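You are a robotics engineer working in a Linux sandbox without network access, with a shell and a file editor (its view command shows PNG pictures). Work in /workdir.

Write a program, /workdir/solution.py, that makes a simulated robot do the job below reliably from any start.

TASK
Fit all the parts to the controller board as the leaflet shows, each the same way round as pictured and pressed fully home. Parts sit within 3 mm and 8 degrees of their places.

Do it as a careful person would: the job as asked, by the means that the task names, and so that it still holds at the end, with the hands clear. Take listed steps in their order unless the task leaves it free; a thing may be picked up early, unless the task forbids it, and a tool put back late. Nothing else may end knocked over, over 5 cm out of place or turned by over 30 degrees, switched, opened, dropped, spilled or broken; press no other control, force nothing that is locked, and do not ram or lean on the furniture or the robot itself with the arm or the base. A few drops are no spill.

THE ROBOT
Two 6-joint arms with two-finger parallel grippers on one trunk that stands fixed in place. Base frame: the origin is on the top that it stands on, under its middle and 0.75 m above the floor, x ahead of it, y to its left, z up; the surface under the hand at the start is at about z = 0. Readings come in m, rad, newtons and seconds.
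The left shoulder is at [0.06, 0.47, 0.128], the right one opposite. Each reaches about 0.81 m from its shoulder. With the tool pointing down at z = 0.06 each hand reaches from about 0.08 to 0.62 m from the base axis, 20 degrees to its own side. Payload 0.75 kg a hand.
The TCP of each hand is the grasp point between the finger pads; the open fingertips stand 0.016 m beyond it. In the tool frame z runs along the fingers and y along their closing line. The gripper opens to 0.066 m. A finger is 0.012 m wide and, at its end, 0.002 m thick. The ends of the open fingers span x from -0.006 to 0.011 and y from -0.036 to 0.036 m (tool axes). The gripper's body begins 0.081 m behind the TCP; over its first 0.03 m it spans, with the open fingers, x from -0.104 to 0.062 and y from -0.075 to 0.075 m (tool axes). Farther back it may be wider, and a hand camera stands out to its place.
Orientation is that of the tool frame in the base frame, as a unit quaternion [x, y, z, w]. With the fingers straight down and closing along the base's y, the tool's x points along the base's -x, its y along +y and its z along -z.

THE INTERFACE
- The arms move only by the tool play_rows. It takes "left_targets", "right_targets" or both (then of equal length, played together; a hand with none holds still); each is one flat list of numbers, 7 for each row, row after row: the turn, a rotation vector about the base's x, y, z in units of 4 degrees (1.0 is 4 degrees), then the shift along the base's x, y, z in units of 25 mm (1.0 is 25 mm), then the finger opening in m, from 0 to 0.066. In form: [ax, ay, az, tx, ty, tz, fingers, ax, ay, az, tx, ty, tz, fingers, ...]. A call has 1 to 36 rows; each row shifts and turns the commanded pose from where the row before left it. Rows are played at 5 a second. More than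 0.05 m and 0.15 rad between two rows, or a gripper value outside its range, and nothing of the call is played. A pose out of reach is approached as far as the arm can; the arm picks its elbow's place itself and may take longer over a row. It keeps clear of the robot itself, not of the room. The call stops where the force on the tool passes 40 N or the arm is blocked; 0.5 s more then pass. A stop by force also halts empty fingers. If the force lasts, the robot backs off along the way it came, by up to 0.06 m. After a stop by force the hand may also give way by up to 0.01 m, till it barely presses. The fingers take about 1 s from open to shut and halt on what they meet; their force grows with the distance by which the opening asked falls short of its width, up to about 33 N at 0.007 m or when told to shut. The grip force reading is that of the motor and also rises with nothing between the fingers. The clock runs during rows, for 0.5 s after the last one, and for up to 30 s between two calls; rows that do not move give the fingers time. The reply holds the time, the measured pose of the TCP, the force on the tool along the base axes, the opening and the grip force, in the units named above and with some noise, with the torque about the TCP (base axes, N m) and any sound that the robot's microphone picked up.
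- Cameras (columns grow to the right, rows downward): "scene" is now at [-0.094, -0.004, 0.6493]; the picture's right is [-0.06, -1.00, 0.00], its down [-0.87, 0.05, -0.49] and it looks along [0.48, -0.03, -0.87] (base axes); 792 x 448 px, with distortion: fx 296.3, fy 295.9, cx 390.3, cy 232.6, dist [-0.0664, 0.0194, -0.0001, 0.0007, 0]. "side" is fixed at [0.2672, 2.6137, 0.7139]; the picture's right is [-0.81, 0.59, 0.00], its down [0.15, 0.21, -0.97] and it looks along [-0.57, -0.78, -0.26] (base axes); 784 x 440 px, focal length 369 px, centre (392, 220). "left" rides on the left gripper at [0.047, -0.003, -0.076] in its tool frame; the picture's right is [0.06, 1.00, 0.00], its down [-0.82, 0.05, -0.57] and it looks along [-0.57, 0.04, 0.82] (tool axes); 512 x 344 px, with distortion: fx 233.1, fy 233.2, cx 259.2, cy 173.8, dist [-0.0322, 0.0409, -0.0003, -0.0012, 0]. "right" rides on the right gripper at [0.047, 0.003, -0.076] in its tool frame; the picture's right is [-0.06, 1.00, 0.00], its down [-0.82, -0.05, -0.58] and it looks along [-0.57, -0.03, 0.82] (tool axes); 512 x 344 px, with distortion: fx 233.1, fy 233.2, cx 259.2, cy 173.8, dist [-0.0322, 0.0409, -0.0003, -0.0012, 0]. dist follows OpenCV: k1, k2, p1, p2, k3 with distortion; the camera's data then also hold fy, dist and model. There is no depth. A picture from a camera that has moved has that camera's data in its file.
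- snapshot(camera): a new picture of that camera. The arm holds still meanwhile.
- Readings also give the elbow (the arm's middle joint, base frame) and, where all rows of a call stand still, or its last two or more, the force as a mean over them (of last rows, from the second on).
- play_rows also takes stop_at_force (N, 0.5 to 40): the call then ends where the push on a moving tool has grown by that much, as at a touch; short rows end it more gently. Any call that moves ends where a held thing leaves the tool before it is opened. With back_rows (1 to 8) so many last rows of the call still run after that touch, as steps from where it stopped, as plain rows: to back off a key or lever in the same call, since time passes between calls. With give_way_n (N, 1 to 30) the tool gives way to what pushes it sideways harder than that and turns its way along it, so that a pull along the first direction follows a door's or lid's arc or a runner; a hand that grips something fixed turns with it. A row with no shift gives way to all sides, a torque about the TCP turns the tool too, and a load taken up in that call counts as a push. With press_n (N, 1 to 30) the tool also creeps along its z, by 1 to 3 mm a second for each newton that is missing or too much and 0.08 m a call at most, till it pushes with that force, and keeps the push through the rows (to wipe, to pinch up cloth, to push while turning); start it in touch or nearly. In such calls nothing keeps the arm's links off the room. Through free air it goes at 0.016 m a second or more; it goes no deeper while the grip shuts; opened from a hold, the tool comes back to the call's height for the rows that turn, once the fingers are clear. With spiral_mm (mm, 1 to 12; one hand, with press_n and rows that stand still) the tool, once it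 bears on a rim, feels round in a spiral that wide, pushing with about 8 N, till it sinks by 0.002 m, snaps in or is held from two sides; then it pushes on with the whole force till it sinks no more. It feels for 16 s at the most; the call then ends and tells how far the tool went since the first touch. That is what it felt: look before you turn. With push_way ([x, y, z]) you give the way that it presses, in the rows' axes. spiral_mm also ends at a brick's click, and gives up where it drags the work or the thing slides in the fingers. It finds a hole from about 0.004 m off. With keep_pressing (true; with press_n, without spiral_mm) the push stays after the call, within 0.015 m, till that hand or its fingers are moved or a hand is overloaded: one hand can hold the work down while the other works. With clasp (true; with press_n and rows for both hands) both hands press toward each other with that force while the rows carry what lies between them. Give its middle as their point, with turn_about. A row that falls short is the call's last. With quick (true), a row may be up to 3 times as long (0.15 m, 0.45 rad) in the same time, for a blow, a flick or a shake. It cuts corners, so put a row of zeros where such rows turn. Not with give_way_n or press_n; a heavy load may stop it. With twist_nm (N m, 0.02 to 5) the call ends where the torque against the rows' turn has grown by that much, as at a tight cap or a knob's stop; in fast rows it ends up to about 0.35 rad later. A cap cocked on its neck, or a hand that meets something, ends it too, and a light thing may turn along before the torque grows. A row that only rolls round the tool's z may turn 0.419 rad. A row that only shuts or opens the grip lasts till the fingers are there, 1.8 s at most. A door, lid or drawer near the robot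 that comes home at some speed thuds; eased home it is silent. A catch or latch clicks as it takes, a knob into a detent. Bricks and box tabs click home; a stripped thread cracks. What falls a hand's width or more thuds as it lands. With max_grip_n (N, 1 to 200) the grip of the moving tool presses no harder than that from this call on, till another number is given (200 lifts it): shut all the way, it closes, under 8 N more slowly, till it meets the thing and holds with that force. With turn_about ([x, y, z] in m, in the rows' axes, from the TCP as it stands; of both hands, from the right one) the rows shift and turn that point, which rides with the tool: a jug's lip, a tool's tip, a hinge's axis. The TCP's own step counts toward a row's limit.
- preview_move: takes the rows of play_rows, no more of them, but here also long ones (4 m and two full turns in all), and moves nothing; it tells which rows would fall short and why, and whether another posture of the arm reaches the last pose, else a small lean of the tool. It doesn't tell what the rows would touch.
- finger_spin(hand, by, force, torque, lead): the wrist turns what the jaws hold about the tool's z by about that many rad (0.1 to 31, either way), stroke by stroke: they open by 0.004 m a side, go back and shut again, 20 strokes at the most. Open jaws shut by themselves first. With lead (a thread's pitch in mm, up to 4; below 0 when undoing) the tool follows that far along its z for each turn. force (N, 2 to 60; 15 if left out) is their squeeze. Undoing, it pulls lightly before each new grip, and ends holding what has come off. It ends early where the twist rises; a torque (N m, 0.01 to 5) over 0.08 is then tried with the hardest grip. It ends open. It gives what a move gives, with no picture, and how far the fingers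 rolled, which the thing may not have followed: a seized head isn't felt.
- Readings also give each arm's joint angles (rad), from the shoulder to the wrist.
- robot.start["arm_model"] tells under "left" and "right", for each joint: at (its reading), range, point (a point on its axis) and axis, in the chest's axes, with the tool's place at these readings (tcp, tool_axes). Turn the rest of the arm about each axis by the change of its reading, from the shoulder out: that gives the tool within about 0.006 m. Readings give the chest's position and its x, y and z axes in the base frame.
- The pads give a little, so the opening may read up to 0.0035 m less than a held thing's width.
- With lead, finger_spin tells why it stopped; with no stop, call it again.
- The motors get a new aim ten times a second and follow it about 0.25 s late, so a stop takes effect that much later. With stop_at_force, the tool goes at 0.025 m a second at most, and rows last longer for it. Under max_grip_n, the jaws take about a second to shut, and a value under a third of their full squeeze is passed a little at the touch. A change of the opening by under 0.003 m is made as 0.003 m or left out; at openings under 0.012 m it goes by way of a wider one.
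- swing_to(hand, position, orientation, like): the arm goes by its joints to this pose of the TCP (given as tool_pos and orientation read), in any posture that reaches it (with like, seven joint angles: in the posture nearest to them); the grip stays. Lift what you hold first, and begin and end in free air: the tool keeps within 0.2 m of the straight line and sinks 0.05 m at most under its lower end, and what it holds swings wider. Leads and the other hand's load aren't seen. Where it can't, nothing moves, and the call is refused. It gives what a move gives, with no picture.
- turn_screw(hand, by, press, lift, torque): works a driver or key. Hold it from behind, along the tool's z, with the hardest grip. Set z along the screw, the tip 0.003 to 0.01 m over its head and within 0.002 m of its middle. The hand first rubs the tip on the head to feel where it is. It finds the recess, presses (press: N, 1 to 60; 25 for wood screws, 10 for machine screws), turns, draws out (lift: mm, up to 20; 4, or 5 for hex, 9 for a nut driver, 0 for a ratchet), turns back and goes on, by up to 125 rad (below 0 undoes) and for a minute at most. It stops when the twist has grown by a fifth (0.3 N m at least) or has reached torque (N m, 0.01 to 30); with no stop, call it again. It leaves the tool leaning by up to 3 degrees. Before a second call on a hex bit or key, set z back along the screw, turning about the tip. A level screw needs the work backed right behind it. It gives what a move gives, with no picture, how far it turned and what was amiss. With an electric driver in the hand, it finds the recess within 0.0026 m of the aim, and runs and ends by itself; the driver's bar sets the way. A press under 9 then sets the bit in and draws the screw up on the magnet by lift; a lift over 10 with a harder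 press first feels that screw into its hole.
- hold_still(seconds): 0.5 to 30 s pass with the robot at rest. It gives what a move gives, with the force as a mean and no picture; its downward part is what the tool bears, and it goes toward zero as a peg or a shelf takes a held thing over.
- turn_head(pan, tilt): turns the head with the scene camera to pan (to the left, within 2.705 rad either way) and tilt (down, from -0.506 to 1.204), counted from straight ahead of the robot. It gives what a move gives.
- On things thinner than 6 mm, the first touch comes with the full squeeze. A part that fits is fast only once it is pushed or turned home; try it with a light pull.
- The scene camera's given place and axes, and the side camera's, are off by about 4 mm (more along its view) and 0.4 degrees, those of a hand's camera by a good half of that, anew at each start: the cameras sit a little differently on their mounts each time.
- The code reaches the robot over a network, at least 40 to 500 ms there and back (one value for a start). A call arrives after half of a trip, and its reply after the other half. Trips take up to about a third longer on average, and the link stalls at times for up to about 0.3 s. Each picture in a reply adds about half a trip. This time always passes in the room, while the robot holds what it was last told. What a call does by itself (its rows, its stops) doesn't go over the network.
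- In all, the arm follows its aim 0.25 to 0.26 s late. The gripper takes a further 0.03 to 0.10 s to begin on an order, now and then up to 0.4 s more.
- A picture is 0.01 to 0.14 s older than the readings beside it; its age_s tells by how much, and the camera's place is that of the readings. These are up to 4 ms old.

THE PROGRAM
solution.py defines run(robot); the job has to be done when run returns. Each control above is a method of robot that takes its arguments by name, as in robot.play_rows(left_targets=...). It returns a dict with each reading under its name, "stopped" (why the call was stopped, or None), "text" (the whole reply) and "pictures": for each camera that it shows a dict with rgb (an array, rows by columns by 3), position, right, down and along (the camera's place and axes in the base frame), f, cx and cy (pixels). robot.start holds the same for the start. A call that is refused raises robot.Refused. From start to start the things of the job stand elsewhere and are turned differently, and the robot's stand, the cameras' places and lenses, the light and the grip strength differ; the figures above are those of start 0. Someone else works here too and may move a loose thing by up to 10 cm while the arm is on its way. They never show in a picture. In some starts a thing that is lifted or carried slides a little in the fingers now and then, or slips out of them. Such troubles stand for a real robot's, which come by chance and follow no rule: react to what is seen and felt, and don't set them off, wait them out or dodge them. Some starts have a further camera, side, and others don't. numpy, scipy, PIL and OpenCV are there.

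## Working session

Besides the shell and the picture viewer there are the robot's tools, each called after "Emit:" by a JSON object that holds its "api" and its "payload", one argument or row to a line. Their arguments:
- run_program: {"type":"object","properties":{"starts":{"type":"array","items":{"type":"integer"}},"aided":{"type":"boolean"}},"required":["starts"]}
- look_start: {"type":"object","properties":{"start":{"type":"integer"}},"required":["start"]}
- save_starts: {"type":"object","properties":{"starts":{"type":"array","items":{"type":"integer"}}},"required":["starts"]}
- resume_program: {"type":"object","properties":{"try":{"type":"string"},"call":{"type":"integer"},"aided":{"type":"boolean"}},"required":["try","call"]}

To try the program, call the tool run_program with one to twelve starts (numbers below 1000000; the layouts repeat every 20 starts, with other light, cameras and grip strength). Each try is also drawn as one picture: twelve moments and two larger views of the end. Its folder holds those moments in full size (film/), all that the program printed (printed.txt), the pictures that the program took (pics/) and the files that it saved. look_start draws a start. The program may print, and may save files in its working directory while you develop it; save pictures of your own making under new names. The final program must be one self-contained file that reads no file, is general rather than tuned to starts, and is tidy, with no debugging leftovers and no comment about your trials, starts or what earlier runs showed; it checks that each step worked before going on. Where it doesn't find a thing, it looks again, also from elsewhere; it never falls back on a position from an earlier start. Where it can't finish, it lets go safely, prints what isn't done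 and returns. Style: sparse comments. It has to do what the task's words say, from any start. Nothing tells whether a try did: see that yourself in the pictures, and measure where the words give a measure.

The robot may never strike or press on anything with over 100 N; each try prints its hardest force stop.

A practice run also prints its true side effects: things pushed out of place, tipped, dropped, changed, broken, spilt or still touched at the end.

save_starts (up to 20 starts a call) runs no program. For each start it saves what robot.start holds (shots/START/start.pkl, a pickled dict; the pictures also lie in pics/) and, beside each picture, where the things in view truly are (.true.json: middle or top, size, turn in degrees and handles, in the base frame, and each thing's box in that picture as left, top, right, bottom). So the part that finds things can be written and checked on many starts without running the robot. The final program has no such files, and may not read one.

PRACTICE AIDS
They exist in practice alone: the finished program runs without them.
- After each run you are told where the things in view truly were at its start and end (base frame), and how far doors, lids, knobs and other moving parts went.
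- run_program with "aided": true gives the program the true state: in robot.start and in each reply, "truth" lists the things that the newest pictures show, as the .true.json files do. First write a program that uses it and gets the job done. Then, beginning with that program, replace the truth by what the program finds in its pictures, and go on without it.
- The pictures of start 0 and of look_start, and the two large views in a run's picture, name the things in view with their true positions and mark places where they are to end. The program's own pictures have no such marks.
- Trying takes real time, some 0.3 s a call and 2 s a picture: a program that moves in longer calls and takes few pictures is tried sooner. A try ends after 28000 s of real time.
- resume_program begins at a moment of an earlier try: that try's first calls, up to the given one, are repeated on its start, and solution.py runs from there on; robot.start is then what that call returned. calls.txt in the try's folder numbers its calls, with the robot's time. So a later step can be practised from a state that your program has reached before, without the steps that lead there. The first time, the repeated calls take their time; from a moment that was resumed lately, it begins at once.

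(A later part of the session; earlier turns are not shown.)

```bash
cd /workdir && cat src/g_room.py src/h_find.py
```

```text
# ---------------------------------------------------------------- the room

def block(xs, ys, zs, spacing):
    """Points on the faces of a box."""
    axes = [np.linspace(a, b, int(abs(b - a) / spacing) + 2) for a, b in (xs, ys, zs)]
    P = np.stack(np.meshgrid(*axes), -1).reshape(-1, 3)
    return P[((P == P.min(0)) | (P == P.max(0))).sum(1) > 1]


FINGER = np.array([(x, y, TIP[2] - s) for s in (0, 3, 7, 12, 18, 26, 36, 48, 62, 76)
                   for x in np.linspace(-1.6 - 0.37 * s, 8.2 + 0.3 * s, 3 + (s > 10) + (s > 30))
                   for y in (0.1 + 0.09 * s, min(1.9 + 0.44 * s, 34))])
PALM = np.vstack([block((-23, 23), (-72, 72), (-113, -74), 16), block((30, 62), (-15, 15), (-105, -74), 16),
                  block((-106, -60), (-24, 24), (-140, -101), 17), block((-122, -121), (-24, 24), (-130, -118), 20),
                  block((-30, 30), (-36, 36), (-235, -130), 40)])
SHEET = Shape([box("silk", 0, 150, 420, 294, -3, 0), box("shadow", 0, 1.5, 420, 3, -3, 0),
               mark("grey", 128, 49.5, 100, 71, 0), mark("pcb", 128, 49.5, 91, 62, 0.04)], 5)
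SHEET_LEAN = rot(EX, 63)


class Part:
    def __init__(self, name, T):
        self.name, self.shape, self.T, self.place = name, SHAPES[name], T, None

    @property
    def middle(self):
        return apply(self.T, self.shape.centre)


class Room:
    """What is known to stand where."""

    def __init__(self, rig):
        self.rig, self.board, self.parts = rig, np.eye(4), []
        self.leaflet = shift(0, 125) @ SHEET_LEAN

    def bodies(self):
        return [(KIT, np.eye(4)), (BOARD, self.board)] + [(part.shape, part.T) for part in self.parts]

    def number(self, part):
        return 2 + self.parts.index(part)

    def on_board(self):
        return [1] + [self.number(part) for part in self.parts if part.place]

    def move_board(self, T):
        for part in self.parts:
            if part.place:
                part.T = T @ inv(self.board) @ part.T
        self.board = T

    def floor(self, P):
        """The height of the table, the mat or the board under points."""
        on = np.abs(apply(inv(self.board), P)[..., :2] - (0, 0.9))
        return np.select([(on < (91, 62)).all(-1), (on < (100, 70)).all(-1),
                          (np.abs(P[..., :2] - (0, 0.9)) < (291, 106)).all(-1)], [PCB, 13.3, MAT], 0.0)

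    def levels(self, spot):
        """The heights at which a part near a spot may rest."""
        found = set(self.floor(spot + 9 * FACES))
        if any(norm(spot[:2] - holder[1:]) < 22 for holder in HOLDERS):
            found |= {MAT + 4, RIM}
        return found | {PCB + 9} if PCB in found else found


class Obstacles:
    """The room as boxes, to tell how freely a hand stands among them."""

    def __init__(self, room, but=None):
        self.room, stand = room, room.rig.stand
        boxes = [(shift(0, 0, -50), (2000, 2000, 50)), (shift(0, 0.9), (290, 105, MAT))]
        boxes += [(T @ shift(*mid), half) for shape, T in room.bodies()[:2] for mid, half in zip(shape.mid, shape.half)
                  if half[2] > 0.7 and half[0] < 200]
        boxes += [(part.T @ shift(*part.shape.centre), part.shape.size / 2) for part in room.parts if part is not but]
        boxes += [(room.leaflet @ shift(0, 148, -50), (215, 150, 52)),
                  (shift(600), (205, 250, 90)), (shift(-600), (210, 250, 25)),
                  (stand, (30, 30, 700)), (stand, (60, 60, 40))]
        boxes += [(stand @ shift(*at[:2]), (105, 105, 90)) for at in SHOULDER.values()]
        backs = np.array([inv(T) for T, _ in boxes], np.float32)
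        self.R, self.t = backs[:, :3, :3].transpose(1, 0, 2).reshape(-1, 3), backs[:, :3, 3].T.reshape(-1, 1)
        self.half = np.array([half for _, half in boxes], np.float32).T.reshape(-1, 1)

    def distances(self, P):
        out = (np.abs(self.R @ P.T.astype(np.float32) + self.t) - self.half).reshape(3, -1, len(P))
        return np.sqrt((np.maximum(out, 0) ** 2).sum(0))

    def leeway(self, T, opening, side, q, load=None, spare=0):
        """The least gap to the room, as a share of the gap that each bit of the arm ought to keep."""
        fingers = np.vstack(both_fingers(FINGER, opening))
        P = apply(T, np.vstack([fingers, PALM] + ([] if load is None else [load])))
        wrist = apply(T, -LINKS[5])
        elbow = apply(self.room.rig.stand, SHOULDER[side] + turn(EZ * q[0]) @ turn(EY * q[1]) @ LINKS[1])
        gaps = self.distances(np.vstack([P, wrist + np.arange(0, 1.1, 0.25)[:, None] * (elbow - wrist)]))
        gaps[:2, :len(fingers)] += 3 * (fingers[:, 2] > 5)
        gaps = gaps.min(0)
        wanted = np.r_[2.5 + 0.08 * (TIP[2] - fingers[:, 2]), np.full(len(P) - len(fingers), 12)] + spare
        return min((gaps[:-5] / wanted).min(), (gaps[-5:].min() - 45) / 20)


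# ---------------------------------------------------------------- planning

HOLDS = {  # for a grip along the part's x and along its y: its middle and its width
    "processor": (((0, 0, 3.2), 44), ((0, 0, 3.2), 18.4)), "driver": (((0, 0, 4.5), 20.2), ((1, 0, 11), 12.8)),
    "relay": (((0, 0, 12), 19.9), ((0, 0, 12), 15.5)), "red fuse": (((0, 0, 7), 19), ((0, 0, 8), 4)),
    "blue fuse": (((0, 0, 7), 19), ((0, 0, 8), 4)), "terminal": (((0, 0, 8), 21.1), ((0, 0, 8), 13.5)),
    "power": (((0, 0, 8), 11), ((0, 0, 8), 13.5)), "knob": (((0, 0, 9), 17), ((0, 0, 9), 17))}
SLANTS = [s * a for a in (20, 42, 48, 66, 90, 114, 132, 138, 160) for s in (-1, 1)] + [0, 180]
SLOPES = {("processor", 2): 13.7, ("processor", 3): 13.7, ("driver", 0): 3, ("driver", 1): 30.7,
          ("driver", 2): 4.8, ("driver", 3): 4.8}
UPRIGHT, OVERTURNED = 5, 4


class Grasp:
    """A way to hold a part: the fingers close along one of its axes and slant about that axis."""

    def __init__(self, name, axis, sign, slant):
        middle, self.width = HOLDS[name][axis]
        self.axis, self.sign, self.slant = axis, sign, slant
        y, z = sign * np.eye(3)[axis], -turn(np.eye(3)[axis] * slant * DEG) @ EZ
        self.tool = pose(np.c_[np.cross(y, z), y, z], middle + 2 * z) @ shift(*-TIP)
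        self.opening = self.width + 10 + 2.5 * (name == "driver" and axis == 1)
        self.least_height = 0.3 if "fuse" in name else 2.0

    def at(self, T, room):
        """The tool's pose for a part at T, raised where the fingertips would meet the floor."""
        tool = T @ self.tool
        tips = apply(tool, np.vstack(both_fingers(FINGER[:6], self.opening)))
        return lifted(tool, max(0, (room.floor(tips) + self.least_height - tips[:, 2]).max()))


def resting(name, face):
    """The pose of a part that lies on one of its faces, with its middle over the origin."""
    axis, angle = [(EY, 90), (EY, -90), (EX, -90), (EX, 90), (EX, 180), (EX, 0)][face]
    R = rot(axis, angle + np.sign(angle) * SLOPES.get((name, face), 0))
    x, y, _ = apply(R, SHAPES[name].centre)
    return shift(-x, -y, -apply(R, SHAPES[name].corners)[..., 2].min()) @ R


def face_down(T):
    return int((FACES @ T[2, :3]).argmin())


def joint_leeway(q):
    return min(((HIGHEST - q) / 0.3).min(), ((q - LOWEST) / 0.3).min(), (q[4] - 0.25) / 0.4,
               (q[2] - 0.42) / 0.3, (2.3 - abs(q[3])) / 0.4)


def effort(hand, T, opening, obstacles, spare=0):
    """How unwelcome a pose of the tool is."""
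    slant = np.arccos(np.clip(-T[2, 2], -1, 1)) / DEG
    q = hand.rough_angles(T) if slant < 58 and abs(T[2, 1]) < 0.6 else None
    joints = -1 if q is None else joint_leeway(q)
    room = -1 if joints < 0.3 else obstacles.leeway(T, opening, hand.side, q, None, spare)
    if room < 0.2:
        return np.inf
    return 0.15 * (slant / 50) ** 2 + 1.5 * max(0, 1 - joints) ** 2 + 3 * max(0, 1 - room) ** 2 + 0.05 * (1.5 - q[2])


class Plan:
    """The next grasp of a part and where it is to go: into its place, or onto the table to be taken anew."""

    def __init__(self, room, hands, part, place, shunned=()):
        name, obstacles = part.name, Obstacles(room, part)
        fuse = "fuse" in name
        ways = [(hand, Grasp(name, axis, sign, slant))
                for hand in hands for axis in (0, 1) for sign in (-1, 1) for slant in SLANTS]

        def efforts(T, chosen=ways):
            return np.array([effort(hand, grasp.at(T, room), grasp.opening, obstacles)
                             if (hand, grasp) in chosen and (T[2, :3] @ grasp.tool[:3, 2]) < -0.5 else np.inf
                             for hand, grasp in ways])

        seats = [room.board @ seat(place) @ rot(EZ, a) for a in ((0, 180) if fuse else (0,))]
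        fit_for_seating = [way for way in ways if way[1].slant == 0 or (fuse and way[1].axis == 0)]
        seating = np.array([efforts(T, fit_for_seating) for T in seats])
        left, goals = seating.min(0), [seats[k] for k in seating.argmin(0)]
        final = np.ones(len(ways), bool)
        first = efforts(part.T) + [sum(2.0 for key in shunned if key == self.key(*way)) for way in ways]
        if (first + left).min() > 1.2:
            down = face_down(part.T)
            faces = {2, 3} if fuse else {down, UPRIGHT} | ({2, 3} if down == OVERTURNED else set())
            stops = [shift(*spot) @ rot(EZ, yaw) @ resting(name, face)
                     for spot in self.spots(room, obstacles) for yaw in range(0, 360, 30) for face in faces]
            table = np.array([efforts(T) for T in stops])
            for _ in range(4):
                through = table + 1 + (table + left).min(1, keepdims=True)
                for k in np.flatnonzero(through.min(0) < left - 1e-9):
                    left[k], goals[k], final[k] = through[:, k].min(), stops[through[:, k].argmin()], False
        k = (first + left).argmin()
        self.cost, (self.hand, self.grasp), self.goal, self.final = (first + left)[k], ways[k], goals[k], final[k]

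    @staticmethod
    def key(hand, grasp):
        return hand.side, grasp.axis, grasp.sign, grasp.slant

    @staticmethod
    def spots(room, obstacles):
        """Free bits of table between the robot and the mat."""
        middle = room.rig.stand[0, 3]
        spots = np.array([(middle + x, -152, 0) for x in (-170, -75, 0, 75, 170)])
        return spots[obstacles.distances(spots + 8 * EZ)[2:].min(0) > 32]


# ---------------------------------------------------------------- finding the parts

def fit_part(room, part, views, T, prior, reaches, about=None, but=None):
    """Fit a part from the pose T on; the prior is about its middle unless another frame is given."""
    frame = pose(t=apply(T, part.shape.centre)) if about is None else about
    bodies = room.bodies()
    number = room.number(but or part) if (but or part) in room.parts else len(bodies)
    bodies[number:number + 1] = [(part.shape, T)]
    fit = Fit(views, bodies, [number], frame, prior, reaches, most=300)
    fit.T = fit.T @ inv(frame) @ T
    return fit


def laid_flat(room, name, T):
    """The nearest pose in which the part rests on a level floor."""
    middle, rest = apply(T, SHAPES[name].centre), resting(name, face_down(T))
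    M = T[:3, :3] @ rest[:3, :3].T
    yaw = np.arctan2(M[1, 0] - M[0, 1], M[0, 0] + M[1, 1]) / DEG
    return shift(*middle[:2], room.floor(middle)) @ rot(EZ, yaw) @ rest


def refine(room, part, views, reaches=(10, 7, 5, 3, 2), but=None):
    """Fit a loose part freely, then as lying flat if that suits the pictures as well."""
    fit = fit_part(room, part, views, part.T, stiffness(np.array([4, 4, 10]), np.array([5, 5, 1.5])), reaches, but=but)
    flat = laid_flat(room, part.name, fit.T)
    off = gap(flat @ shift(*part.shape.centre), fit.T @ shift(*part.shape.centre))
    if norm(off[:3]) < 9 * DEG and abs(off[5]) < 3:
        level = fit_part(room, part, views, flat, stiffness(np.array([0.2, 0.2, 5]), np.array([3, 3, 0.3])), (4, 3, 2, 2), but=but)
        if level.support > 0.85 * fit.support:
            return level
    return fit


TONE = np.array([[1, 1, 1], [1.5, 0, -1.5], [-1, 2, -1]], np.float32).T / 3  # brightness and two hues
NOMINAL = np.log(PALETTE + 12) @ TONE
LOW, HIGH = (pick(0.8 * NOMINAL, 1.15 * NOMINAL) + np.float32(s * 0.015) for pick, s in ((np.minimum, -1), (np.maximum, 1)))
LOW[:, 0], HIGH[:, 0] = NOMINAL[:, 0] - 0.5, NOMINAL[:, 0] + 0.3
MAIN_COLOUR = {"processor": "navy", "relay": "orange", "driver": "red", "red fuse": "red", "blue fuse": "blue",
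               "terminal": "green", "knob": "black", "power": "grey"}
LYING = dict(processor=(2, 3, 4, 5), driver=range(6), knob=(0, 4, 5))
OUTLINES = {name: Shape(shape.solids[(shape.half.prod(1) > 1.5) & (shape.material != MATERIAL["maroon"])], 9)
            for name, shape in SHAPES.items()}


def tones(view, room, uv):
    """Brightness and hues at pixels, as they would be under the palette's light."""
    if not hasattr(view, "light"):
        grid = np.mgrid[6:view.w:12, 6:view.h:12].reshape(2, -1).T.astype(float)
        hits, P = Hits(view, room.bodies(), grid), view.ground(grid, 0)
        plain = view.shows(grid) & (hits.body >= 0) & (hits.material < 2) & (np.abs(P[:, :2] + (0, 40)) < (390, 165)).all(1)
        light = np.log(view.sample(grid) + 12) @ TONE - NOMINAL[hits.material]
        view.light = np.median(light[plain], 0) if plain.any() else np.zeros(3, np.float32)
    return np.log(view.sample(uv) + 12) @ TONE - view.light


class Patch:
    """A view drawn onto a level grid, with how much better a material explains each cell than the known room."""

    def __init__(self, view, room, but, middle, half, cell):
        X, Y = np.meshgrid(*(np.arange(-round(h / cell), round(h / cell) + 1) * cell for h in half))
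        self.P = middle + np.stack([X, Y, 0 * X], -1)
        local = apply(inv(view.T), self.P)
        self.view, self.uv = view, view.pixel(local)
        self.tone = tones(view, room, self.uv)
        self.noise = np.float32((0.12, 0.012, 0.012)) + np.exp(-self.tone[..., :1]) * np.float32((0, 2, 2))
        bodies = [body for body in room.bodies() if but is None or body[1] is not but.T]
        self.hits = h = Hits(view, bodies + [(SHEET, room.leaflet)], self.uv)
        known = (h.body < len(bodies)) & (np.abs(view.ground(self.uv, 0)[..., 0]) < 405)
        self.shown = view.shows(self.uv) & (local[..., 2] > 20)
        near = np.ones((2 * round(1.7 / cell) + 1,) * 2)
        self.odd = known * self.misfit(cv2.erode(self.lowest(h.material, h.up), near), cv2.dilate(HIGH[h.material], near))
        self.gains = {}

    @staticmethod
    def lowest(material, up):
        return LOW[material] - np.multiply.outer(1 - up.clip(0), np.float32((0.9, 0, 0)))

    def misfit(self, low, high):
        out = np.sum((np.maximum(0, np.maximum(low - self.tone, self.tone - high)) / self.noise) ** 2, -1)
        return out / (out + 6)

    def gain(self, material):
        if material not in self.gains:
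            misfit = self.misfit(self.lowest(material, np.float32(0.3)), HIGH[material])
            self.gains[material] = (self.shown * (self.odd - 0.7 * misfit)).astype(np.float32)
        return self.gains[material]

    def scores(self, shape, T, rim):
        """The gain from a body at each shift by up to rim cells."""
        h = Hits(self.view, [(shape, T)], self.uv[rim:-rim, rim:-rim])
        return sum(cv2.matchTemplate(self.gain(m), ((h.material == m) & (h.body == 0)).astype(np.float32), cv2.TM_CCORR)
                   for m in set(shape.material))

    def score(self, shape, T):
        """The gain from a body just there, and the number of cells that it covers."""
        h = Hits(self.view, [(shape, T)], self.uv)
        covered = (h.depth < self.hits.depth + 2) & (h.body == 0) & self.shown
        near = np.ones((2, 2))
        material = np.where(covered, h.material, self.hits.material)
        misfit = self.misfit(self.lowest(h.material, h.up), HIGH[h.material])
        return np.array([np.sum(covered * (self.odd - 0.7 * misfit)), covered.sum()])


def clear_views(views, spot, most):
    """The views that show a spot largest."""
    around = spot + 9 * FACES
    size = [view.shows(view.project(around)).mean() ** 3 * unit(view.T[:3, 3] - spot)[2] / norm(view.T[:3, 3] - spot) ** 2
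            * (apply(inv(view.T), spot)[2] > 30) for view in views]
    return [views[k] for k in np.argsort(size)[::-1][:most] if size[k] > 0.2 * max(size)]


def identify(room, names, spot, views, but=None, reach=10, tries=4):
    """Which of the named parts lies near a spot, and how: the best fit, with its name and its merit."""
    floor, cell = float(room.floor(spot)), 1.0
    half, rim = reach + (34 if "processor" in names else 24), round(reach / cell)
    patches = [Patch(view, room, but, np.r_[spot[:2], floor + 7], (half, half), cell) for view in views]
    guesses = []
    for name in names:
        for face in LYING.get(name, (0, 3, 4, 5)):
            rest, options = resting(name, face), []
            for level in room.levels(spot):
                for yaw in range(0, 360, 360 if name == "knob" and face else 15):
                    T = shift(*spot[:2], level) @ rot(EZ, yaw) @ rest
                    _, top, _, at = cv2.minMaxLoc(sum(patch.scores(OUTLINES[name], T, rim) for patch in patches))
                    options.append((top, name, yaw, shift(*(np.array(at) - rim) * cell) @ T))
            for _ in range(2):
                if options:
                    best = max(options, key=lambda option: option[0])
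                    guesses.append(best)
                    options = [option for option in options if abs(wrap(option[2] - best[2])) > 60]
    guesses.sort(key=lambda guess: -guess[0])
    fits = []
    for top, name, _, T in guesses[:tries]:
        if not fits or top > 0.7 * guesses[0][0]:
            fit = refine(room, Part(name, T), views, (6, 5, 4, 3, 2), but)
            gain, area = sum(patch.score(SHAPES[name], fit.T) for patch in patches)
            fit.name, fit.gain, fit.share, fit.top = name, gain / len(patches), gain / (area + 20), top / len(patches)
            fit.merit = fit.gain * (0.3 + fit.quality)
            fits.append(fit)
    fits.sort(key=lambda fit: -fit.merit)
    fits[0].others = fits[1:]  # dev
    return fits[0]
```

```bash
cd /workdir && cat src/j_job.py dev/exp_d.py dev/devhead.py dev/mk.sh dev/data.py dev/t29.py
```

```text
# ---------------------------------------------------------------- the job

SURVEY = [  # fingertips, yaw and lean for the right hand; the left one mirrors them
    ((40, -10, 190), 0, -15), ((50, 30, 120), 35, -12), ((70, 65, 130), -5, -15), ((60, -30, 110), -50, 10),
    ((30, -120, 90), 15, 25), ((150, -60, 110), -20, -20), ((170, 60, 120), 0, -15), ((280, 70, 120), -15, -12),
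    ((290, -20, 120), 10, -20), ((260, -110, 100), 45, 5), ((200, -30, 100), -70, 15)]


class Job:
    def __init__(self, robot):
        self.rig = Rig()
        self.room = Room(self.rig)
        self.hands = [Hand(robot, self.rig, side) for side in SHOULDER]
        self.active = None

    # ------------------------------------------------------------ getting about

    def raised(self, hand, T, height):
        """Joint angles for T lifted till the fingertips are that high, and drawn in as far as the reach needs."""
        tip = apply(T, TIP)
        rise, inward = max(0, height - tip[2]), unit((apply(self.rig.stand, SHOULDER[hand.side]) - tip) * (1, 1, 0))
        for share in (0.1, 0.4, 1.0):
            q = hand.angles(shift(*rise * (EZ + share * inward)) @ T)
            if q is not None and (joint_leeway(q) > 0.2 or rise == 0):
                return q
        return None

    def travel(self, hand, T, opening=None, load=None):
        """Up, across and down to a pose; load is the part in the hand and its pose in the tool's frame."""
        for other in self.hands:
            if other is self.active and other is not hand:
                self.park(other)
        self.active, goal, tool = hand, hand.angles(T), hand.tool
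        if goal is None:
            raise Trouble("out of reach")
        obstacles = Obstacles(self.room, load and load[0])
        corners = load and apply(load[1], load[0].shape.centre + load[0].shape.size / 2 * CORNERS)
        width, routes = max(hand.width, opening or 0), []
        for height in (0, 65, 90, 120, 160, 210):
            a, b = self.raised(hand, tool, height), self.raised(hand, T, height)
            if a is not None and b is not None:
                free = min(obstacles.leeway(hand.pose_at(q), width, hand.side, q, corners, 8)
                           for q in [a] + between(hand.side, a, b))
                routes.append((min(free, 1), -height, a, b))
                if free >= 1:
                    break
        free, height, a, b = max(routes, key=lambda route: route[:2])
        log('    travel', hand.side, 'free', float(free), 'height', -height, 'q', goal)  # dev
        if free < 0.15:
            raise Trouble("no free way")
        stops = [q for q, end in ((a, hand.q), (b, goal)) if np.abs(q - end).max() > 0.01]
        hand.go(*stops, goal, ease=False, opening=opening)
        if hand.stopped:
            raise Trouble(hand.stopped)

    def park(self, hand):
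        T = self.rig.stand @ shift(215, 0.72 * SHOULDER[hand.side][1], 170) @ rot(EY, 180)
        self.active = None
        if apply(hand.tool, TIP)[2] > 170:
            hand.go(hand.angles(T), ease=False)
        else:
            self.travel(hand, T)
        self.active = None

    def lift(self, hand, dz, **options):
        q = self.raised(hand, hand.tool, apply(hand.tool, TIP)[2] + dz)
        hand.go(hand.near(lifted(hand.tool, 8)), *([] if q is None else [q]), ease=False, **options)

    def look(self, hand, load=None):
        if load:
            load[0].T = hand.tool @ load[1]
        view = hand.look(self.room.bodies(), [0] + self.room.on_board())
        if load:
            load[0].T = hand.tool @ load[1]
        return view

    def find_board(self, view, reaches=(4, 3, 2, 2)):
        """The board can slide on the mat, so it is placed anew in each picture that matters."""
        room = self.room
        fit = Fit([view], room.bodies(), room.on_board(), room.board,
                  stiffness(np.array([0.05, 0.05, 2]), np.array([3, 3, 0.1])), reaches)
        if fit.quality > 0.3 and fit.support > 25:
            room.move_board(shift(*fit.T[:2, 3]) @ rot(EZ, heading(fit.T[:3, 0])))
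        return fit

    def sweep(self):
        """Pictures of the whole table from both hands, which also teach the arms' errors."""
        views = []
        self.park(self.hands[0])
        for hand, s in zip(self.hands[::-1], (1, -1)):
            for (x, y, z), yaw, lean in SURVEY:
                q = hand.angles(hand_pose((s * x, y, z), s * yaw, lean))
                if q is not None:
                    hand.go(q, ease=False)
                    views.append(self.look(hand))
            if s == 1:
                self.park(hand)
        self.active = hand
        return [view for view in views if view.located]

    def peer(self, spot, views, part=None):
        """A close picture of a spot, from another side than the views so far."""
        obstacles, options = Obstacles(self.room, part), []
        taken = [unit((view.T[:3, 3] - spot) * (1, 1, 0)) for view in views]
        for hand in self.hands:
            for yaw in range(-180, 180, 30):
                for lean, away, worse in ((25, 42, 0), (8, 48, 0.25), (25, 70, 0.3), (0, 85, 0.6)):
                    T = hand_pose(spot, yaw, lean) @ shift(z=-away)
                    sight = apply(T, hand.mount[:3, 3]) - spot
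                    alike = [unit(sight * (1, 1, 0)) @ way for way in taken]
                    cost = worse + sum(0.8 * max(0, a) ** 2 + 0.1 * a * a for a in alike) + 0.3 * (hand is not self.active)
                    cost += 1.0 * (obstacles.distances(spot + np.arange(6, 90, 3)[:, None] * unit(sight))[2:].min() < 2)
                    cost += 0.03 * norm(gap(T, hand.tool)[:3])
                    options.append((cost + effort(hand, T, 66, obstacles, 8), hand, T))
        cost, hand, T = min(options, key=lambda option: option[0])
        if cost == np.inf:
            raise Trouble("can't be seen")
        self.travel(hand, T, 66)
        return self.look(hand)

    # ------------------------------------------------------------ handling

    def pick(self, hand, part, grasp):
        """Take a part and return its pose in the tool's frame."""
        room = self.room
        self.travel(hand, lifted(grasp.at(part.T, room), 30), grasp.opening)
        view, before = self.look(hand), part.middle
        fit = refine(room, part, [view])
        log('   seen', fit.quality, 'kit', view.fit.quality, 'moved', apply(fit.T, part.shape.centre) - before, vs_truth(part, fit.T))  # dev
        show(tag('pick'), view, room, part, fit.T)  # dev
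        if fit.quality < 0.25:
            raise Trouble("isn't where it was")
        part.T = fit.T
        T = grasp.at(part.T, room)
        hand.go(hand.near(lifted(T, 11)))
        hand.reach(T, 1.2, 1.3, 1.5)
        hand.grip(0)
        log('   gripped', float(hand.width), 'of', grasp.width, 'miss', hand.miss(T) * S6)  # dev
        if not -3.5 < hand.width - grasp.width < 3:
            hand.grip(grasp.opening)
            self.lift(hand, 35)
            raise Trouble("wasn't caught")
        G = inv(hand.tool) @ part.T
        axis, middle = grasp.sign * G[:3, grasp.axis], apply(G, HOLDS[part.name][grasp.axis][0])
        G = shift(middle[0], 0, middle[2]) @ pose(turn(np.cross(axis, EY))) @ shift(*-middle) @ G
        self.lift(hand, 30)
        return G

    def in_hand(self, hand, part, G, view):
        """The held part's pose in the tool's frame, as this picture has it."""
        tool = hand.tool
        tip, axes = tool @ shift(*TIP), tool[:3, :3]
        steady = fit_part(self.room, part, [view], tool @ G,
                          stiffness(np.array([0.3, 0.3, 0.4]), np.array([0.5, 0.3, 0.4]), axes), (3, 2, 2), tip)
        slid = fit_part(self.room, part, [view], tool @ G,
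                        stiffness(np.array([1, 10, 1]), np.array([4, 0.4, 4]), axes), (12, 9, 6, 4, 3, 2, 2), tip)
        fit = slid if slid.support > 1.3 * steady.support else steady
        log('   in hand', steady.quality, gap(inv(tool) @ steady.T, G) * S6, 'slid', slid.quality, gap(inv(tool) @ slid.T, G) * S6, vs_truth(part, fit.T))  # dev
        show(tag('hand'), view, self.room, part, fit.T)  # dev
        part.T = fit.T
        return inv(tool) @ fit.T

    def put_down(self, hand, part, G, goal, grasp):
        self.travel(hand, lifted(goal, 25) @ inv(G), load=(part, G))
        G = self.in_hand(hand, part, G, self.look(hand, (part, G)))
        hand.go(hand.near(lifted(goal, 9) @ inv(G)))
        hand.reach(lifted(goal, -1.2) @ inv(G), 4, 1.7, 2)
        part.T = laid_flat(self.room, part.name, hand.tool @ G)
        hand.grip(grasp.opening + 2)
        self.lift(hand, 38)
        view = self.look(hand)
        fit = refine(self.room, part, [view])
        log('   put', fit.quality, 'moved', gap(fit.T, part.T) * S6, vs_truth(part, fit.T))  # dev
        show(tag('put'), view, self.room, part, fit.T)  # dev
        if fit.quality < 0.25:
            raise Trouble("fell over")
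        part.T = fit.T

    def insert(self, hand, part, G, goal, grasp):
        room, depth = self.room, DEPTH[part.name]
        place = inv(room.board) @ goal
        self.travel(hand, lifted(goal, depth + 22) @ inv(G), load=(part, G))
        for height in (depth + 8,):
            hand.go(hand.near(lifted(room.board @ place, height) @ inv(G)))
            view = self.look(hand, (part, G))
            self.find_board(view)
            G = self.in_hand(hand, part, G, view)
            log('   hover', gap(part.T, room.board @ place) * S6, 'board', gap(room.board, np.eye(4)) * S6)  # dev
        seat_test(self, hand, part, G, place, grasp, depth)  # dev
SEARCH=[(0,0),(0,0),(0,0),(.6,.3),(-.6,-.3),(.3,-.7),(-.3,.7),(1.1,-.2),(-1.1,.2),(.5,1.0),(-.5,-1.0),(0,0),(1.6,0),(-1.6,0)]
def seat_test(job,hand,part,G,place,grasp,depth):
    checkpoint(job,side=hand.side,part=job.room.parts.index(part),G=G,place=place,grasp=(grasp.axis,grasp.sign,grasp.slant))
    room=job.room; hand.heard=''; tip=shift(z=part.shape.low[2]); tilted=grasp.slant!=0
    mouth=lambda: lifted(room.board@place,depth)
    off=lambda: gap(hand.tool@G@tip,mouth()@tip)*S6
    bias=np.zeros(6); others=np.array([1,0,1,1,1,1])
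    def peck(o,beyond,gain,label):
        nonlocal bias
        q=hand.angles(shift(*o[:2])@mouth()@inv(G)); hand.peck(q+bias,beyond); e=hand.q-q; a=off()
        if gain and (a[5]>-.5 or gain>.5): bias=bias-gain*e*others
        log('   %-5s'%label,np.array(o[:2],float),'->',a,'e',e*1000,'F %.0f'%hand.force[2]); return a
    def touch():
        nonlocal G
        v=job.look(hand,(part,G)); job.find_board(v); T=hand.tool@G; was=off()
        f=fit_part(room,part,[v],lifted(T,-was[5]),stiffness(np.array([.4,3,.5]),np.array([1.5,.4,1.5]),hand.tool[:3,:3])+stiffness(90,np.array([99,99,.1])),(4,3,2,2),pose(t=apply(lifted(T,-was[5]),tip[:3,3])))
        G=inv(hand.tool)@f.T; log('   touch',f.quality,'was',was,'now',off(),vs_truth(part,f.T),'board',(gap(room.board,np.eye(4))*S6)[2:5]); show(tag('touch'),v,room,part,f.T)
    side=2.4*unit(hand.tool[:2,1]); side*=np.sign(side@(mouth()[:2,3]-apply(job.rig.stand,SHOULDER[hand.side])[:2]))
    peck(side,-4,1,'air'); peck(side,6,.6,'rim'); touch()
    done=False
    for k,o in enumerate(SEARCH):
        a=peck(o,6,.4,'peck')
        if tilted:
            if a[5]<-2: done=True; break
            continue
        if a[5]>-.3: continue
        for F in(10,14,18,22,26,30,34):
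            hand.lean_on(apply(hand.tool@G,[0,0,0]),F); a=off(); log('     press',F,a,hand.force.round(0))
            if 'snap' in hand.heard or a[5]>-(.7 if F<12 else 1.3 if F<16 else 1.8): break
        if 'snap' in hand.heard or F==34: done=True; break
    if not done: raise Trouble('no entry')
    hand.lean_on(apply(hand.tool@G,[0,0,0]),0); T=hand.tool@G
    hand.grip(grasp.opening-2); job.lift(hand,30); goal=room.board@place; part.T=T if tilted else goal
    v=job.look(hand); job.find_board(v); goal=room.board@place; f=fit_part(job.room,part,[v],part.T,stiffness(8 if tilted else 3,2),(7,5,3,2,2)); part.T=f.T
    log('   DONE',part.name,'snap' in hand.heard,k,f.quality,gap(f.T,goal)*S6,vs_truth(part,f.T),'board',gap(job.room.board,np.eye(4))*S6); show(tag('rel'),v,job.room,part,f.T)
    if tilted:
        g=min((Grasp(part.name,1,s,0) for s in(-1,1)),key=lambda g:effort(hand,g.at(goal,room),g.opening,Obstacles(room,part)))
        T=lifted(goal,3)@g.tool; job.travel(hand,lifted(T,25),g.opening+2); hand.go(hand.near(lifted(T,11))); hand.reach(T,1,1.3,1.5); hand.grip(0); log('   regrip',float(hand.width),hand.miss(T)*S6)
        for F in(10,14,18,22,26,30):
            hand.lean_on(apply(hand.tool,TIP),F); log('     press',F,hand.miss(T)*S6,hand.force.round(0))
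            if 'snap' in hand.heard: break
        hand.lean_on(apply(hand.tool,TIP),0); hand.grip(g.opening); job.lift(hand,30); part.T=goal; v=job.look(hand); log('   DONE2','snap' in hand.heard,vs_truth(part,goal)); show(tag('rel'),v,job.room,part,goal)
def main(robot):
    job=Job(robot); sides,todo=TODO[START%20]; calibrate(job,sides); truth_parts(job)
    for k,near in todo:
        place=PLACES[k]; part=min([p for p in job.room.parts if not p.place],key=lambda p:norm(p.middle[:2]-near)); part.name=place[0]; part.shape=SHAPES[place[0]]
        for i in range(5):
            try:
                pl=Plan(job.room,[h for h in job.hands if h.side in sides],part,place); log('PLAN',place,part.middle,'cost',float(pl.cost),Plan.key(pl.hand,pl.grasp),pl.final,pl.goal[:3,3],'call',robot.n)
                if pl.cost==np.inf: break
                G=job.pick(pl.hand,part,pl.grasp)
                if pl.final: job.insert(pl.hand,part,G,pl.goal,pl.grasp); part.place=place; break
                job.put_down(pl.hand,part,G,pl.goal,pl.grasp)
            except Trouble as e: log('TROUBLE',e); return
TODO={5:(['right'],[(0,(133,-16)),(3,(41,93)),(5,(252,-22))]),8:(['right'],[(10,(322,-42)),(9,(139,-14)),(12,(-59,-99))]),18:(['left'],[(1,(-170,8)),(0,(-264,53)),(6,(-131,22))]),10:(['left'],[(0,(-133,-11)),(1,(-170,-45)),(6,(-121,30))]),
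 3:(['left'],[(7,(-227,91)),(1,(-333,-11))]),0:(['right'],[(12,(146,-100)),(4,(123,6)),(3,(134,66))])}

import pickle,time,os
_lf=open("log.txt","w"); _t0=time.time()
np.set_printoptions(precision=1,suppress=True,linewidth=200)
def log(*a): _lf.write('%4.0f '%(time.time()-_t0)+" ".join(('%.2f'%x if isinstance(x,float) else str(x)) for x in a)+"\n"); _lf.flush()
S6=np.array([57.3]*3+[1]*3); ROBOT=None
class Spy:
    def __init__(s,r): s.r=r; s.start=r.start; s.Refused=r.Refused; s.n=0; s.all=[]; s.now=[]; s.t=0; s.see(r.start)
    def see(s,r):
        s.last=r; s.t=r.get('time',s.t)
        if r.get('truth') and r.get('pictures'): s.now=r['truth']; s.all=r['truth']+s.all[:300]
    def __getattr__(s,name):
        def f(**k):
            r=getattr(s.r,name)(**k); s.n+=1; s.see(r)
            if r.get('stopped') or text(r): log('      call',s.n,name,'STOP %s'%r['stopped'] if r.get('stopped') else '',*text(r))
            return r
        return f
def text(r): return [l[:150] for l in r.get('text','').split('\n') if l and not l.startswith(('left_','right_','chest','head','time','truth','right joints','left joints'))] if 'time' in r else []
def overlay(v,bodies,chosen,s=2,crop=None,gamma=.8):
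    im=(255*(cv2.resize(v.rgb,None,fx=s,fy=s,interpolation=cv2.INTER_CUBIC).clip(0,255)/255)**gamma).astype(np.uint8)[...,::-1].copy()
    if chosen:
        E=Edges(v,bodies,chosen,learn=True,most=1500)
        if E.count:
            tg,w=E.match(E.P,2); uv=v.project(E.P); w=w*np.exp(-(tg-np.sum(uv*E.normal,1))**2)
            for i,u in enumerate(uv): cv2.circle(im,tuple(((u+.5)*s*16-8).astype(int)),10,(0,255,255) if w[i]>.15 else (255,0,255),-1,cv2.LINE_AA,4)
    if crop is not None:
        u=(v.project(np.array(crop[0],float))+.5)*s; im=cv2.getRectSubPix(im,(int(crop[1]*s),)*2,tuple(map(float,np.clip(u,0,[im.shape[1]-1,im.shape[0]-1]))))
    return im[::-1,::-1]
def tag(t): return '%03d_%s'%(ROBOT.n,t)
def show(tag,v,room,part,T,size=120,s=2.5):
    B=room.bodies(); k=room.number(part) if part in room.parts else len(B); B[k:k+1]=[(part.shape,T)]
    os.makedirs('dbg',exist_ok=True); cv2.imwrite(f'dbg/{tag}.jpg',overlay(v,B,[k],s,(apply(T,part.shape.centre),size)))
START=int(os.getcwd().split('start')[-1]) if 'start' in os.getcwd() else 0
LABEL={'processor':'processor module','driver':'driver module','relay':'plug-in relay','red fuse':'blade fuse','blue fuse':'blade fuse','terminal':'terminal plug','power':'power plug','knob':'speed knob'}
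def to_kit(c):
    k=[np.array(t['centre'][:2])*1000 for t in ROBOT.start['truth'] if t['name']=='controller kit board'][0]
    return np.array([-(c[1]*1000-k[1]),c[0]*1000-k[0]+.9,c[2]*1000])
def truth_of(name,near):
    c=[t for t in ROBOT.now if t['name']==LABEL.get(name,name)]
    return min(c,key=lambda t:norm(to_kit(t['centre'])[:2]-np.array(near[:2]))) if c else None
def vs_truth(part,T):
    m=apply(T,part.shape.centre); t=truth_of(part.name,m)
    if t is None: return ''
    return '| err %s yaw %.0f/%d tilt %.0f/%d'%(m-to_kit(t['centre']),heading(T[:3,0]),wrap(t['yaw']+90),np.arccos(T[2,2].clip(-1,1))/DEG,t['tilt'])
def truth_parts(job):
    seen=[]
    for t in ROBOT.all:
        c=to_kit(t['centre']); n={v:k for k,v in LABEL.items()}.get(t['name'])
        if 'leaflet' in t['name']: job.room.leaflet=shift(c[0],c[1])@rot(EZ,t['yaw']+90)@shift(0,-96)@SHEET_LEAN
        if n and not any(norm(c-p.middle)<8 for p in job.room.parts):
            R=rot(EZ,t['yaw']+90)@rot(EX,t['tilt'])
            job.room.parts.append(Part(n,shift(*c)@R@shift(*-SHAPES[n].centre)))
def calibrate(job,sides):
    for h in job.hands:
        if h.side not in sides: h.go(h.angles(job.rig.stand@shift(215,.72*SHOULDER[h.side][1],170)@rot(EY,180)),ease=False)
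    for h in job.hands[::-1]:
        if h.side not in sides: continue
        s=1 if h.side=='right' else -1
        if len(sides)==2 and s==1: o=job.hands[0]; o.go(o.angles(job.rig.stand@shift(215,340,170)@rot(EY,180)),ease=False)
        if job.active: job.park(job.active)
        for p,yaw,lean in[((70*s,-30,190),0,-10),((90*s,-20,130),40*s,-10),((80*s,-20,90),-50*s,10),((80*s,-110,100),10*s,35),((220*s,-20,110),0,-10)]:
            h.go(h.angles(hand_pose(p,yaw,lean)),ease=False); v=job.look(h)
            if not v.located: log('cal failed',h.side,v.fit.quality)
        job.active=h
def checkpoint(job,**extra):
    d=dict(rig=job.rig.__dict__,hands=[{k:v for k,v in h.__dict__.items() if k not in('robot','rig')} for h in job.hands],
           board=job.room.board,leaflet=job.room.leaflet,parts=[{k:v for k,v in p.__dict__.items() if k!='shape'} for p in job.room.parts],
           active=job.active and job.active.side,truth=ROBOT.start.get('truth'),start=START,n=ROBOT.n,**extra)
    pickle.dump(d,open('ck_%d.pkl'%ROBOT.n,'wb')); log('CHECKPOINT',ROBOT.n)
def restore(path):
    global START
    d=pickle.load(open('/workdir/runs/'+path+'.pkl','rb')); job=Job.__new__(Job); job.rig=Rig(); job.rig.__dict__.update(d['rig']); job.room=Room(job.rig)
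    job.room.board,job.room.leaflet=d['board'],d['leaflet']; job.hands=[]; ROBOT.n=d['n']; START=d['start']; ROBOT.start=dict(ROBOT.start,truth=d['truth'])
    for p in d['parts']: q=Part(p['name'],p['T']); q.__dict__.update(p); job.room.parts.append(q)
    for s in d['hands']: h=Hand.__new__(Hand); h.__dict__.update(s); h.robot,h.rig=ROBOT,job.rig; job.hands.append(h)
    job.active={h.side:h for h in job.hands}.get(d['active']); return job,d
def run(robot):
    import traceback
    global ROBOT
    ROBOT=Spy(robot)
    try: main(ROBOT)
    except Exception: log(traceback.format_exc()[-1500:])
    log('END calls',ROBOT.n,'t',ROBOT.t)
#!/bin/sh
cd /workdir; cat src/*.py dev/devhead.py "$@" > solution.py; python3 -m py_compile solution.py
from lib import *
import os
STARTS=[0,1,2,4,6,8,9,12,14,15,17,19]
def load(s):
    out,r,parts,leaf=pickle.load(open(f'/workdir/runs/029_start{s}/data.pkl','rb')); rig=Rig(); rig.__dict__.update(r); room=Room(rig); room.leaflet=leaf@rot(EX,90); S=[]; C={}
    for d in out:
        v=View(d['pic']); v.T=d['T']; hide_fingers(v,d['mount'],d['width']); v.located=d['ok']; v.d=d
        (S if d['spot'] is None else C.setdefault(tuple(d['spot']),[])).append(v)
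    P=[]
    for n,T in parts:
        p=Part(n,T); p.views=C[min(C,key=lambda c:norm(c-p.middle))]; P.append(p)
    f=f'/workdir/dev/gt{s}.pkl'
    if os.path.exists(f):
        for p,(n,T) in zip(P,pickle.load(open(f,'rb'))): p.name,p.shape,p.T=n,SHAPES[n],T
    return room,S,P
from data import *
def err(name,T,G):
    c=SHAPES[name].centre; sym=[np.eye(4)]+([] if name in('processor','driver') else [rot(EZ,180)])
    a=min(norm(gap(T@S,G)[:3]) for S in sym)/DEG if name!='knob' else np.arccos((T[:3,2]@G[:3,2]).clip(-1,1))/DEG
    return norm(apply(T,c)-apply(G,c)),a
if __name__=='__main__':
  ims=[];lab=[]; Q=[]
  for s in map(int,sys.argv[1:]):
    room,S,P=load(s); room.parts=P
    for p in P:
        t0=time.time(); names=[n for n in MAIN_COLOUR if MAIN_COLOUR[n]==MAIN_COLOUR[p.name]]
        f=identify(room,names,p.middle+np.r_[np.random.uniform(-5,5,2),0],p.views,p); e=err(p.name,f.T,p.T); bad=f.name!=p.name or e[0]>1.2 or e[1]>5
        riv=[o.merit/f.merit for o in f.others if o.name!=f.name or err(f.name,o.T,f.T)[1]>20]; riv=max(riv,default=0); Q.append((p.name,f.quality,f.share,f.gain,time.time()-t0))
        if bad or riv>.8 or f.quality<.35 or f.share<.35:
            print(s,p.name,f.name,'err %.1f %.0f'%e,'q %.2f share %.2f gain %.0f top %.0f rival %.2f'%(f.quality,f.share,f.gain,f.top,riv),'face',face_down(f.T),'BAD'*bad)
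            if bad: ims.append(overlay(p.views[0],room.bodies()[:2]+[(SHAPES[f.name],f.T)],[2],2.5,(p.middle,90),gamma=.8)); lab.append('%d %s'%(s,f.name))
  for n in SHAPES: q=np.array([x[1:] for x in Q if x[0]==n]); print('  ',n,q.min(0),np.median(q,0))
  if ims: mont(ims,6,'v/e%s.png'%sys.argv[1],1,lab)
```

View /workdir/start0/pics/000_scene.png

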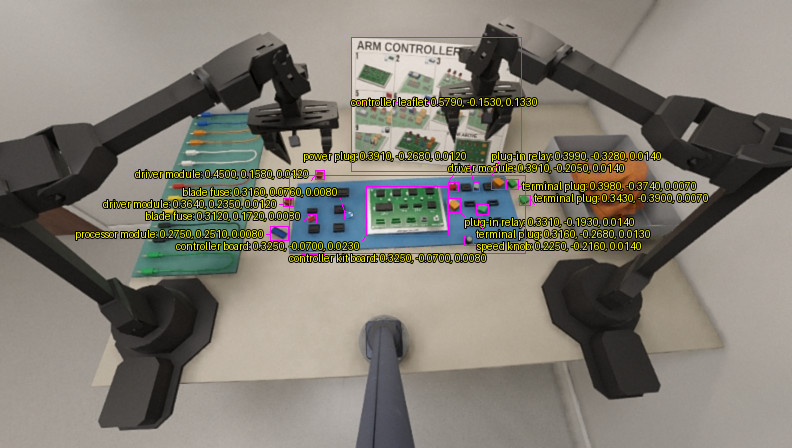

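```bash
cd /workdir && cat dev/lib.py dev/exp_f.py dev/mont.py dev/dbg.py; ls runs | tail -20; ls runs/029_start0; df -h /workdir | tail -1
```

```text
import sys,pickle,glob,time,json; sys.path.insert(0,'/workdir/dev')
for f in sorted(glob.glob('/workdir/src/*.py')): exec(compile(open(f).read(),f,'exec'))
from mont import mont
np.set_printoptions(precision=2,suppress=True,linewidth=170)
def tp(r,h): return pose(Rotation.from_quat(r[h+'_orientation']).as_matrix(),np.array(r[h+'_tool_pos'])*1000)
def overlay(v,bodies,chosen,s=2,crop=None,mask=False,gamma=1):
    im=(255*(cv2.resize(v.rgb,None,fx=s,fy=s,interpolation=cv2.INTER_CUBIC).clip(0,255)/255)**gamma).astype(np.uint8)[...,::-1].copy()
    if mask: im[cv2.resize(v.clear,None,fx=s,fy=s,interpolation=cv2.INTER_NEAREST)==0,2]=160
    if chosen:
        E=Edges(v,bodies,chosen,learn=True,most=3000)
        if E.count:
            tg,w=E.match(E.P,2); uv=v.project(E.P); w=w*np.exp(-(tg-np.sum(uv*E.normal,1))**2)
            for i,u in enumerate(uv): cv2.circle(im,tuple(((u+.5)*s*16-8).astype(int)),12,(0,255,255) if w[i]>.15 else (255,0,255),-1,cv2.LINE_AA,4)
    if crop is not None:
        u=(v.project(np.array(crop[0],float))+.5)*s; im=cv2.getRectSubPix(im,(int(crop[1]*s),)*2,tuple(map(float,u)))
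    return im[::-1,::-1]
FM=pickle.load(open('/workdir/dev/finger.pkl','rb'))[3]
def replay(run,pics,verbose=True,opening=66):
    """pics: list of (hand,picture); returns located views"""
    st={h:json.load(open(f'{run}/pics/000_{h}.json')) for h in FM}
    for h in st: st[h]['rgb']=cv2.imread(f'{run}/pics/000_{h}.png')[...,::-1]
    mount={h:measure_mount([(View(st[h]),66)],FM[h]) for h in FM}
    rig=Rig(); out=[]; B=[(KIT,np.eye(4))]; n={h:0 for h in FM}
    for h,p in pics:
        t0=time.time(); v=View(p); hide_fingers(v,mount[h],opening); R=v.read@inv(FM[h]); q=inverse(h,R)
        T,_=rig.model(h,q); C=rig.doubt(h,q); T0=T; v.T=T@mount[h]
        sd=np.sqrt(np.diag(C)); px=233*(norm(sd[:3])+norm(sd[3:])/150)
        if px>30: G=find_kit(v); T=G@T; v.T=T@mount[h]; f=locate(v,B,[0],T,stiffness(4,25),14)
        else: f=locate(v,B,[0],T,np.linalg.inv(C),int(px*1.3))
        ok=f.quality>.35 and f.support>40
        if ok: rig.learn(h,q,f.T,f.information)
        if verbose: print(h,'px %.1f q %.2f sup %.0f n %d'%(px,f.quality,f.support,f.count),gap(f.T,T0)*[57,57,57,1,1,1],'%.2fs'%(time.time()-t0),'' if ok else 'REJ')
        v.fit,v.q,v.h,v.ok,v.mount=f,q,h,ok,mount[h]; out.append(v)
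    return out,rig
def jq(r,h):
    a=r[h+'_joint angles']; s=1 if h=='right' else -1; return np.array([s*a[0],a[1],a[3],s*a[4],a[5],s*a[6]])
def fineq(r,h):
    q0=jq(r,h); T,J=forward(h,q0); W=np.array([1/.001]*3+[10]*3)**2
    return q0+np.linalg.solve((J.T*W)@J+np.eye(6)/.0006**2,(J.T*W)@gap(tp(r,h),T))
def torque(r,h,q):
    J=forward(h,q)[1]; return -(J[:3].T@np.array(r[h+'_ft_torque'])+J[3:].T@np.array(r[h+'_force'])/1000)
def plot(x,ys,title='',size=(300,240),line=False):
    W,H=size; im=np.full((H,W,3),255,np.uint8); x=np.asarray(x,float); ys=np.atleast_2d(np.asarray(ys,float))
    x0,x1,y0,y1=x.min(),x.max()+1e-9,ys.min(),ys.max()+1e-9
    X=lambda a:35+(a-x0)/(x1-x0)*(W-42); Y=lambda a:H-18-(a-y0)/(y1-y0)*(H-38)
    if y0<0<y1: cv2.line(im,(35,int(Y(0))),(W,int(Y(0))),(200,200,200))
    if x0<0<x1: cv2.line(im,(int(X(0)),18),(int(X(0)),H-18),(200,200,200))
    for y,c in zip(ys,[(200,0,0),(0,0,220),(0,150,0),(0,140,200),(150,0,150),(0,0,0)]):
        P=np.c_[X(x),Y(y)].astype(int)
        for i,p in enumerate(P): cv2.circle(im,tuple(p),2,c if line or len(ys)>1 else (255-i*255//len(P),0,i*255//len(P)),-1)
        if line: cv2.polylines(im,[P.astype(np.int32)],False,c,1,cv2.LINE_AA)
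    for t,p in[(title,(35,12)),('%.3g'%y1,(0,28)),('%.3g'%y0,(0,H-20)),('%.3g'%x0,(35,H-4)),('%.3g'%x1,(W-40,H-4))]: cv2.putText(im,t,p,0,.4,(0,0,0),1,cv2.LINE_AA)
    return im
def main(robot):
    job=Job(robot); out=[]; look=job.look
    def spy(hand,load=None):
        v=look(hand,load); out.append(dict(side=hand.side,pic=robot.last['pictures'][hand.side],T=v.T,mount=hand.mount,width=hand.width,q=hand.q,ok=v.located,quality=v.fit.quality,spot=spot)); return v
    job.look=spy; spot=None; V=job.sweep(); truth_parts(job); log(len(V),'views',len(job.room.parts),'parts')
    for part in sorted(job.room.parts,key=lambda p:p.middle[0]):
        V=[]; spot=part.middle
        try:
            for i in range(2): V.append(job.peer(spot,V,part))
        except Trouble as e: log('TROUBLE',e)
        log(part.name,spot,[(v.located,round(v.fit.quality,2),(v.T[:3,3]-spot).round()) for v in V])
    pickle.dump((out,job.rig.__dict__,[(p.name,p.T) for p in job.room.parts],job.room.leaflet),open('data.pkl','wb'))
import cv2,numpy as np,sys,glob
def mont(ims,cols,out,scale=1,labels=None):
    ims=[cv2.resize(np.ascontiguousarray(i),None,fx=scale,fy=scale,interpolation=cv2.INTER_CUBIC) if scale!=1 else np.ascontiguousarray(i).copy() for i in ims]
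    h=max(i.shape[0] for i in ims); w=max(i.shape[1] for i in ims)
    o=[]
    for k,i in enumerate(ims):
        z=np.zeros((h,w,3),np.uint8); z[:i.shape[0],:i.shape[1]]=i
        if labels: 
            cv2.putText(z,str(labels[k]),(3,14),0,0.5,(0,0,0),3); cv2.putText(z,str(labels[k]),(3,14),0,0.5,(0,255,255),1)
        o.append(z)
    while len(o)%cols: o.append(np.zeros_like(o[0]))
    cv2.imwrite(out,np.vstack([np.hstack(o[i:i+cols]) for i in range(0,len(o),cols)]))
if __name__=='__main__':
    run,cols,scale=sys.argv[1],int(sys.argv[2]),float(sys.argv[3])
    fs=[glob.glob(f'{run}/pics/{int(n):03d}_[lr]*t.png')[0] for n in sys.argv[4:]]
    mont([cv2.imread(f)[::-1,::-1] for f in fs],cols,'/workdir/v/a.png',scale,sys.argv[4:])
import sys,glob,cv2; sys.path.insert(0,'/workdir/dev')
from mont import mont
run=sorted(glob.glob('/workdir/runs/*'+sys.argv[1]+'*'))[-1]; fs=[f for p in sys.argv[3:] for f in sorted(glob.glob(f'{run}/dbg/{p}.jpg'))]
mont([cv2.imread(f) for f in fs],int(sys.argv[2]),'/workdir/v/a.png',1,[f.split('/')[-1][:-4] for f in fs])
024_start18
024_start5
025_start18
025_start5
026_start18
026_start5
027_start18
028_start5
029_start0
029_start1
029_start12
029_start14
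029_start15
029_start17
029_start19
029_start2
029_start4
029_start6
029_start8
029_start9
calls.txt
data.pkl
film
film.png
log.txt
pics
printed.txt
solution.py
/dev/vda        252G  3.1G   79G   4% /
```

```bash
cd /workdir && export OMP_NUM_THREADS=1 && sed -i "s/'BAD'\*bad/'BAD'*int(bad)/" dev/t29.py && (cd dev && sed -i "s#'v/e%s.png'#'/workdir/v/e%s.png'#" t29.py && (timeout 500 python3 t29.py 2 6 15 > /tmp/a.txt 2>&1 & timeout 500 python3 t29.py 17 19 > /tmp/b.txt 2>&1; wait); cat /tmp/a.txt /tmp/b.txt)
```

```text
2 driver red fuse err 10.0 92 q 0.11 share 0.31 gain 109 top 114 rival 1.00 face 3 BAD
15 relay relay err 0.0 0 q 0.45 share 0.57 gain 585 top 580 rival 0.85 face 3 
15 knob knob err 0.1 1 q 0.76 share 0.64 gain 313 top 304 rival 0.81 face 0 
   processor [  0.37   0.42 458.38   3.31] [  0.43   0.47 477.51   3.87]
   driver [  0.11   0.31 109.48   4.71] [  0.5    0.63 396.51   6.15]
   relay [  0.45   0.57 584.67   1.65] [  0.59   0.73 740.19   2.78]
   red fuse [  0.57   0.7  244.67   4.51] [  0.63   0.81 283.7    4.84]
   blue fuse [  0.54   0.73 249.51   1.38] [  0.6    0.75 261.26   1.39]
   terminal [  0.48   0.8  534.02   1.14] [  0.57   0.84 584.66   1.61]
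   power [  0.43   0.4  164.15   1.1 ] [  0.54   0.63 279.81   1.81]
   knob [  0.71   0.64 313.25   0.46] [  0.76   0.72 361.84   0.71]
17 driver driver err 3.4 80 q 0.52 share 0.68 gain 376 top 329 rival 0.50 face 1 BAD
17 relay relay err 0.0 0 q 0.46 share 0.51 gain 505 top 502 rival 0.89 face 3 
17 knob knob err 1.0 86 q 0.55 share 0.55 gain 267 top 208 rival 0.40 face 5 BAD
19 red fuse red fuse err 1.0 7 q 0.45 share 0.64 gain 224 top 222 rival 0.80 face 3 BAD
   processor [  0.39   0.47 511.79   3.66] [  0.4    0.54 594.36   6.38]
   driver [  0.45   0.58 375.48   5.03] [  0.51   0.62 397.05   5.82]
   relay [  0.45   0.51 505.06   1.86] [  0.51   0.66 661.04   3.71]
   red fuse [  0.45   0.64 223.69   4.75] [  0.54   0.73 254.19   4.98]
   blue fuse [  0.54   0.65 220.09   2.2 ] [  0.6    0.71 246.89   2.61]
   terminal [  0.44   0.79 569.05   1.27] [  0.53   0.83 581.91   1.61]
   power [  0.41   0.38 160.99   1.33] [  0.48   0.38 167.25   1.59]
   knob [  0.55   0.55 258.53   0.73] [  0.63   0.56 262.8    0.96]
```

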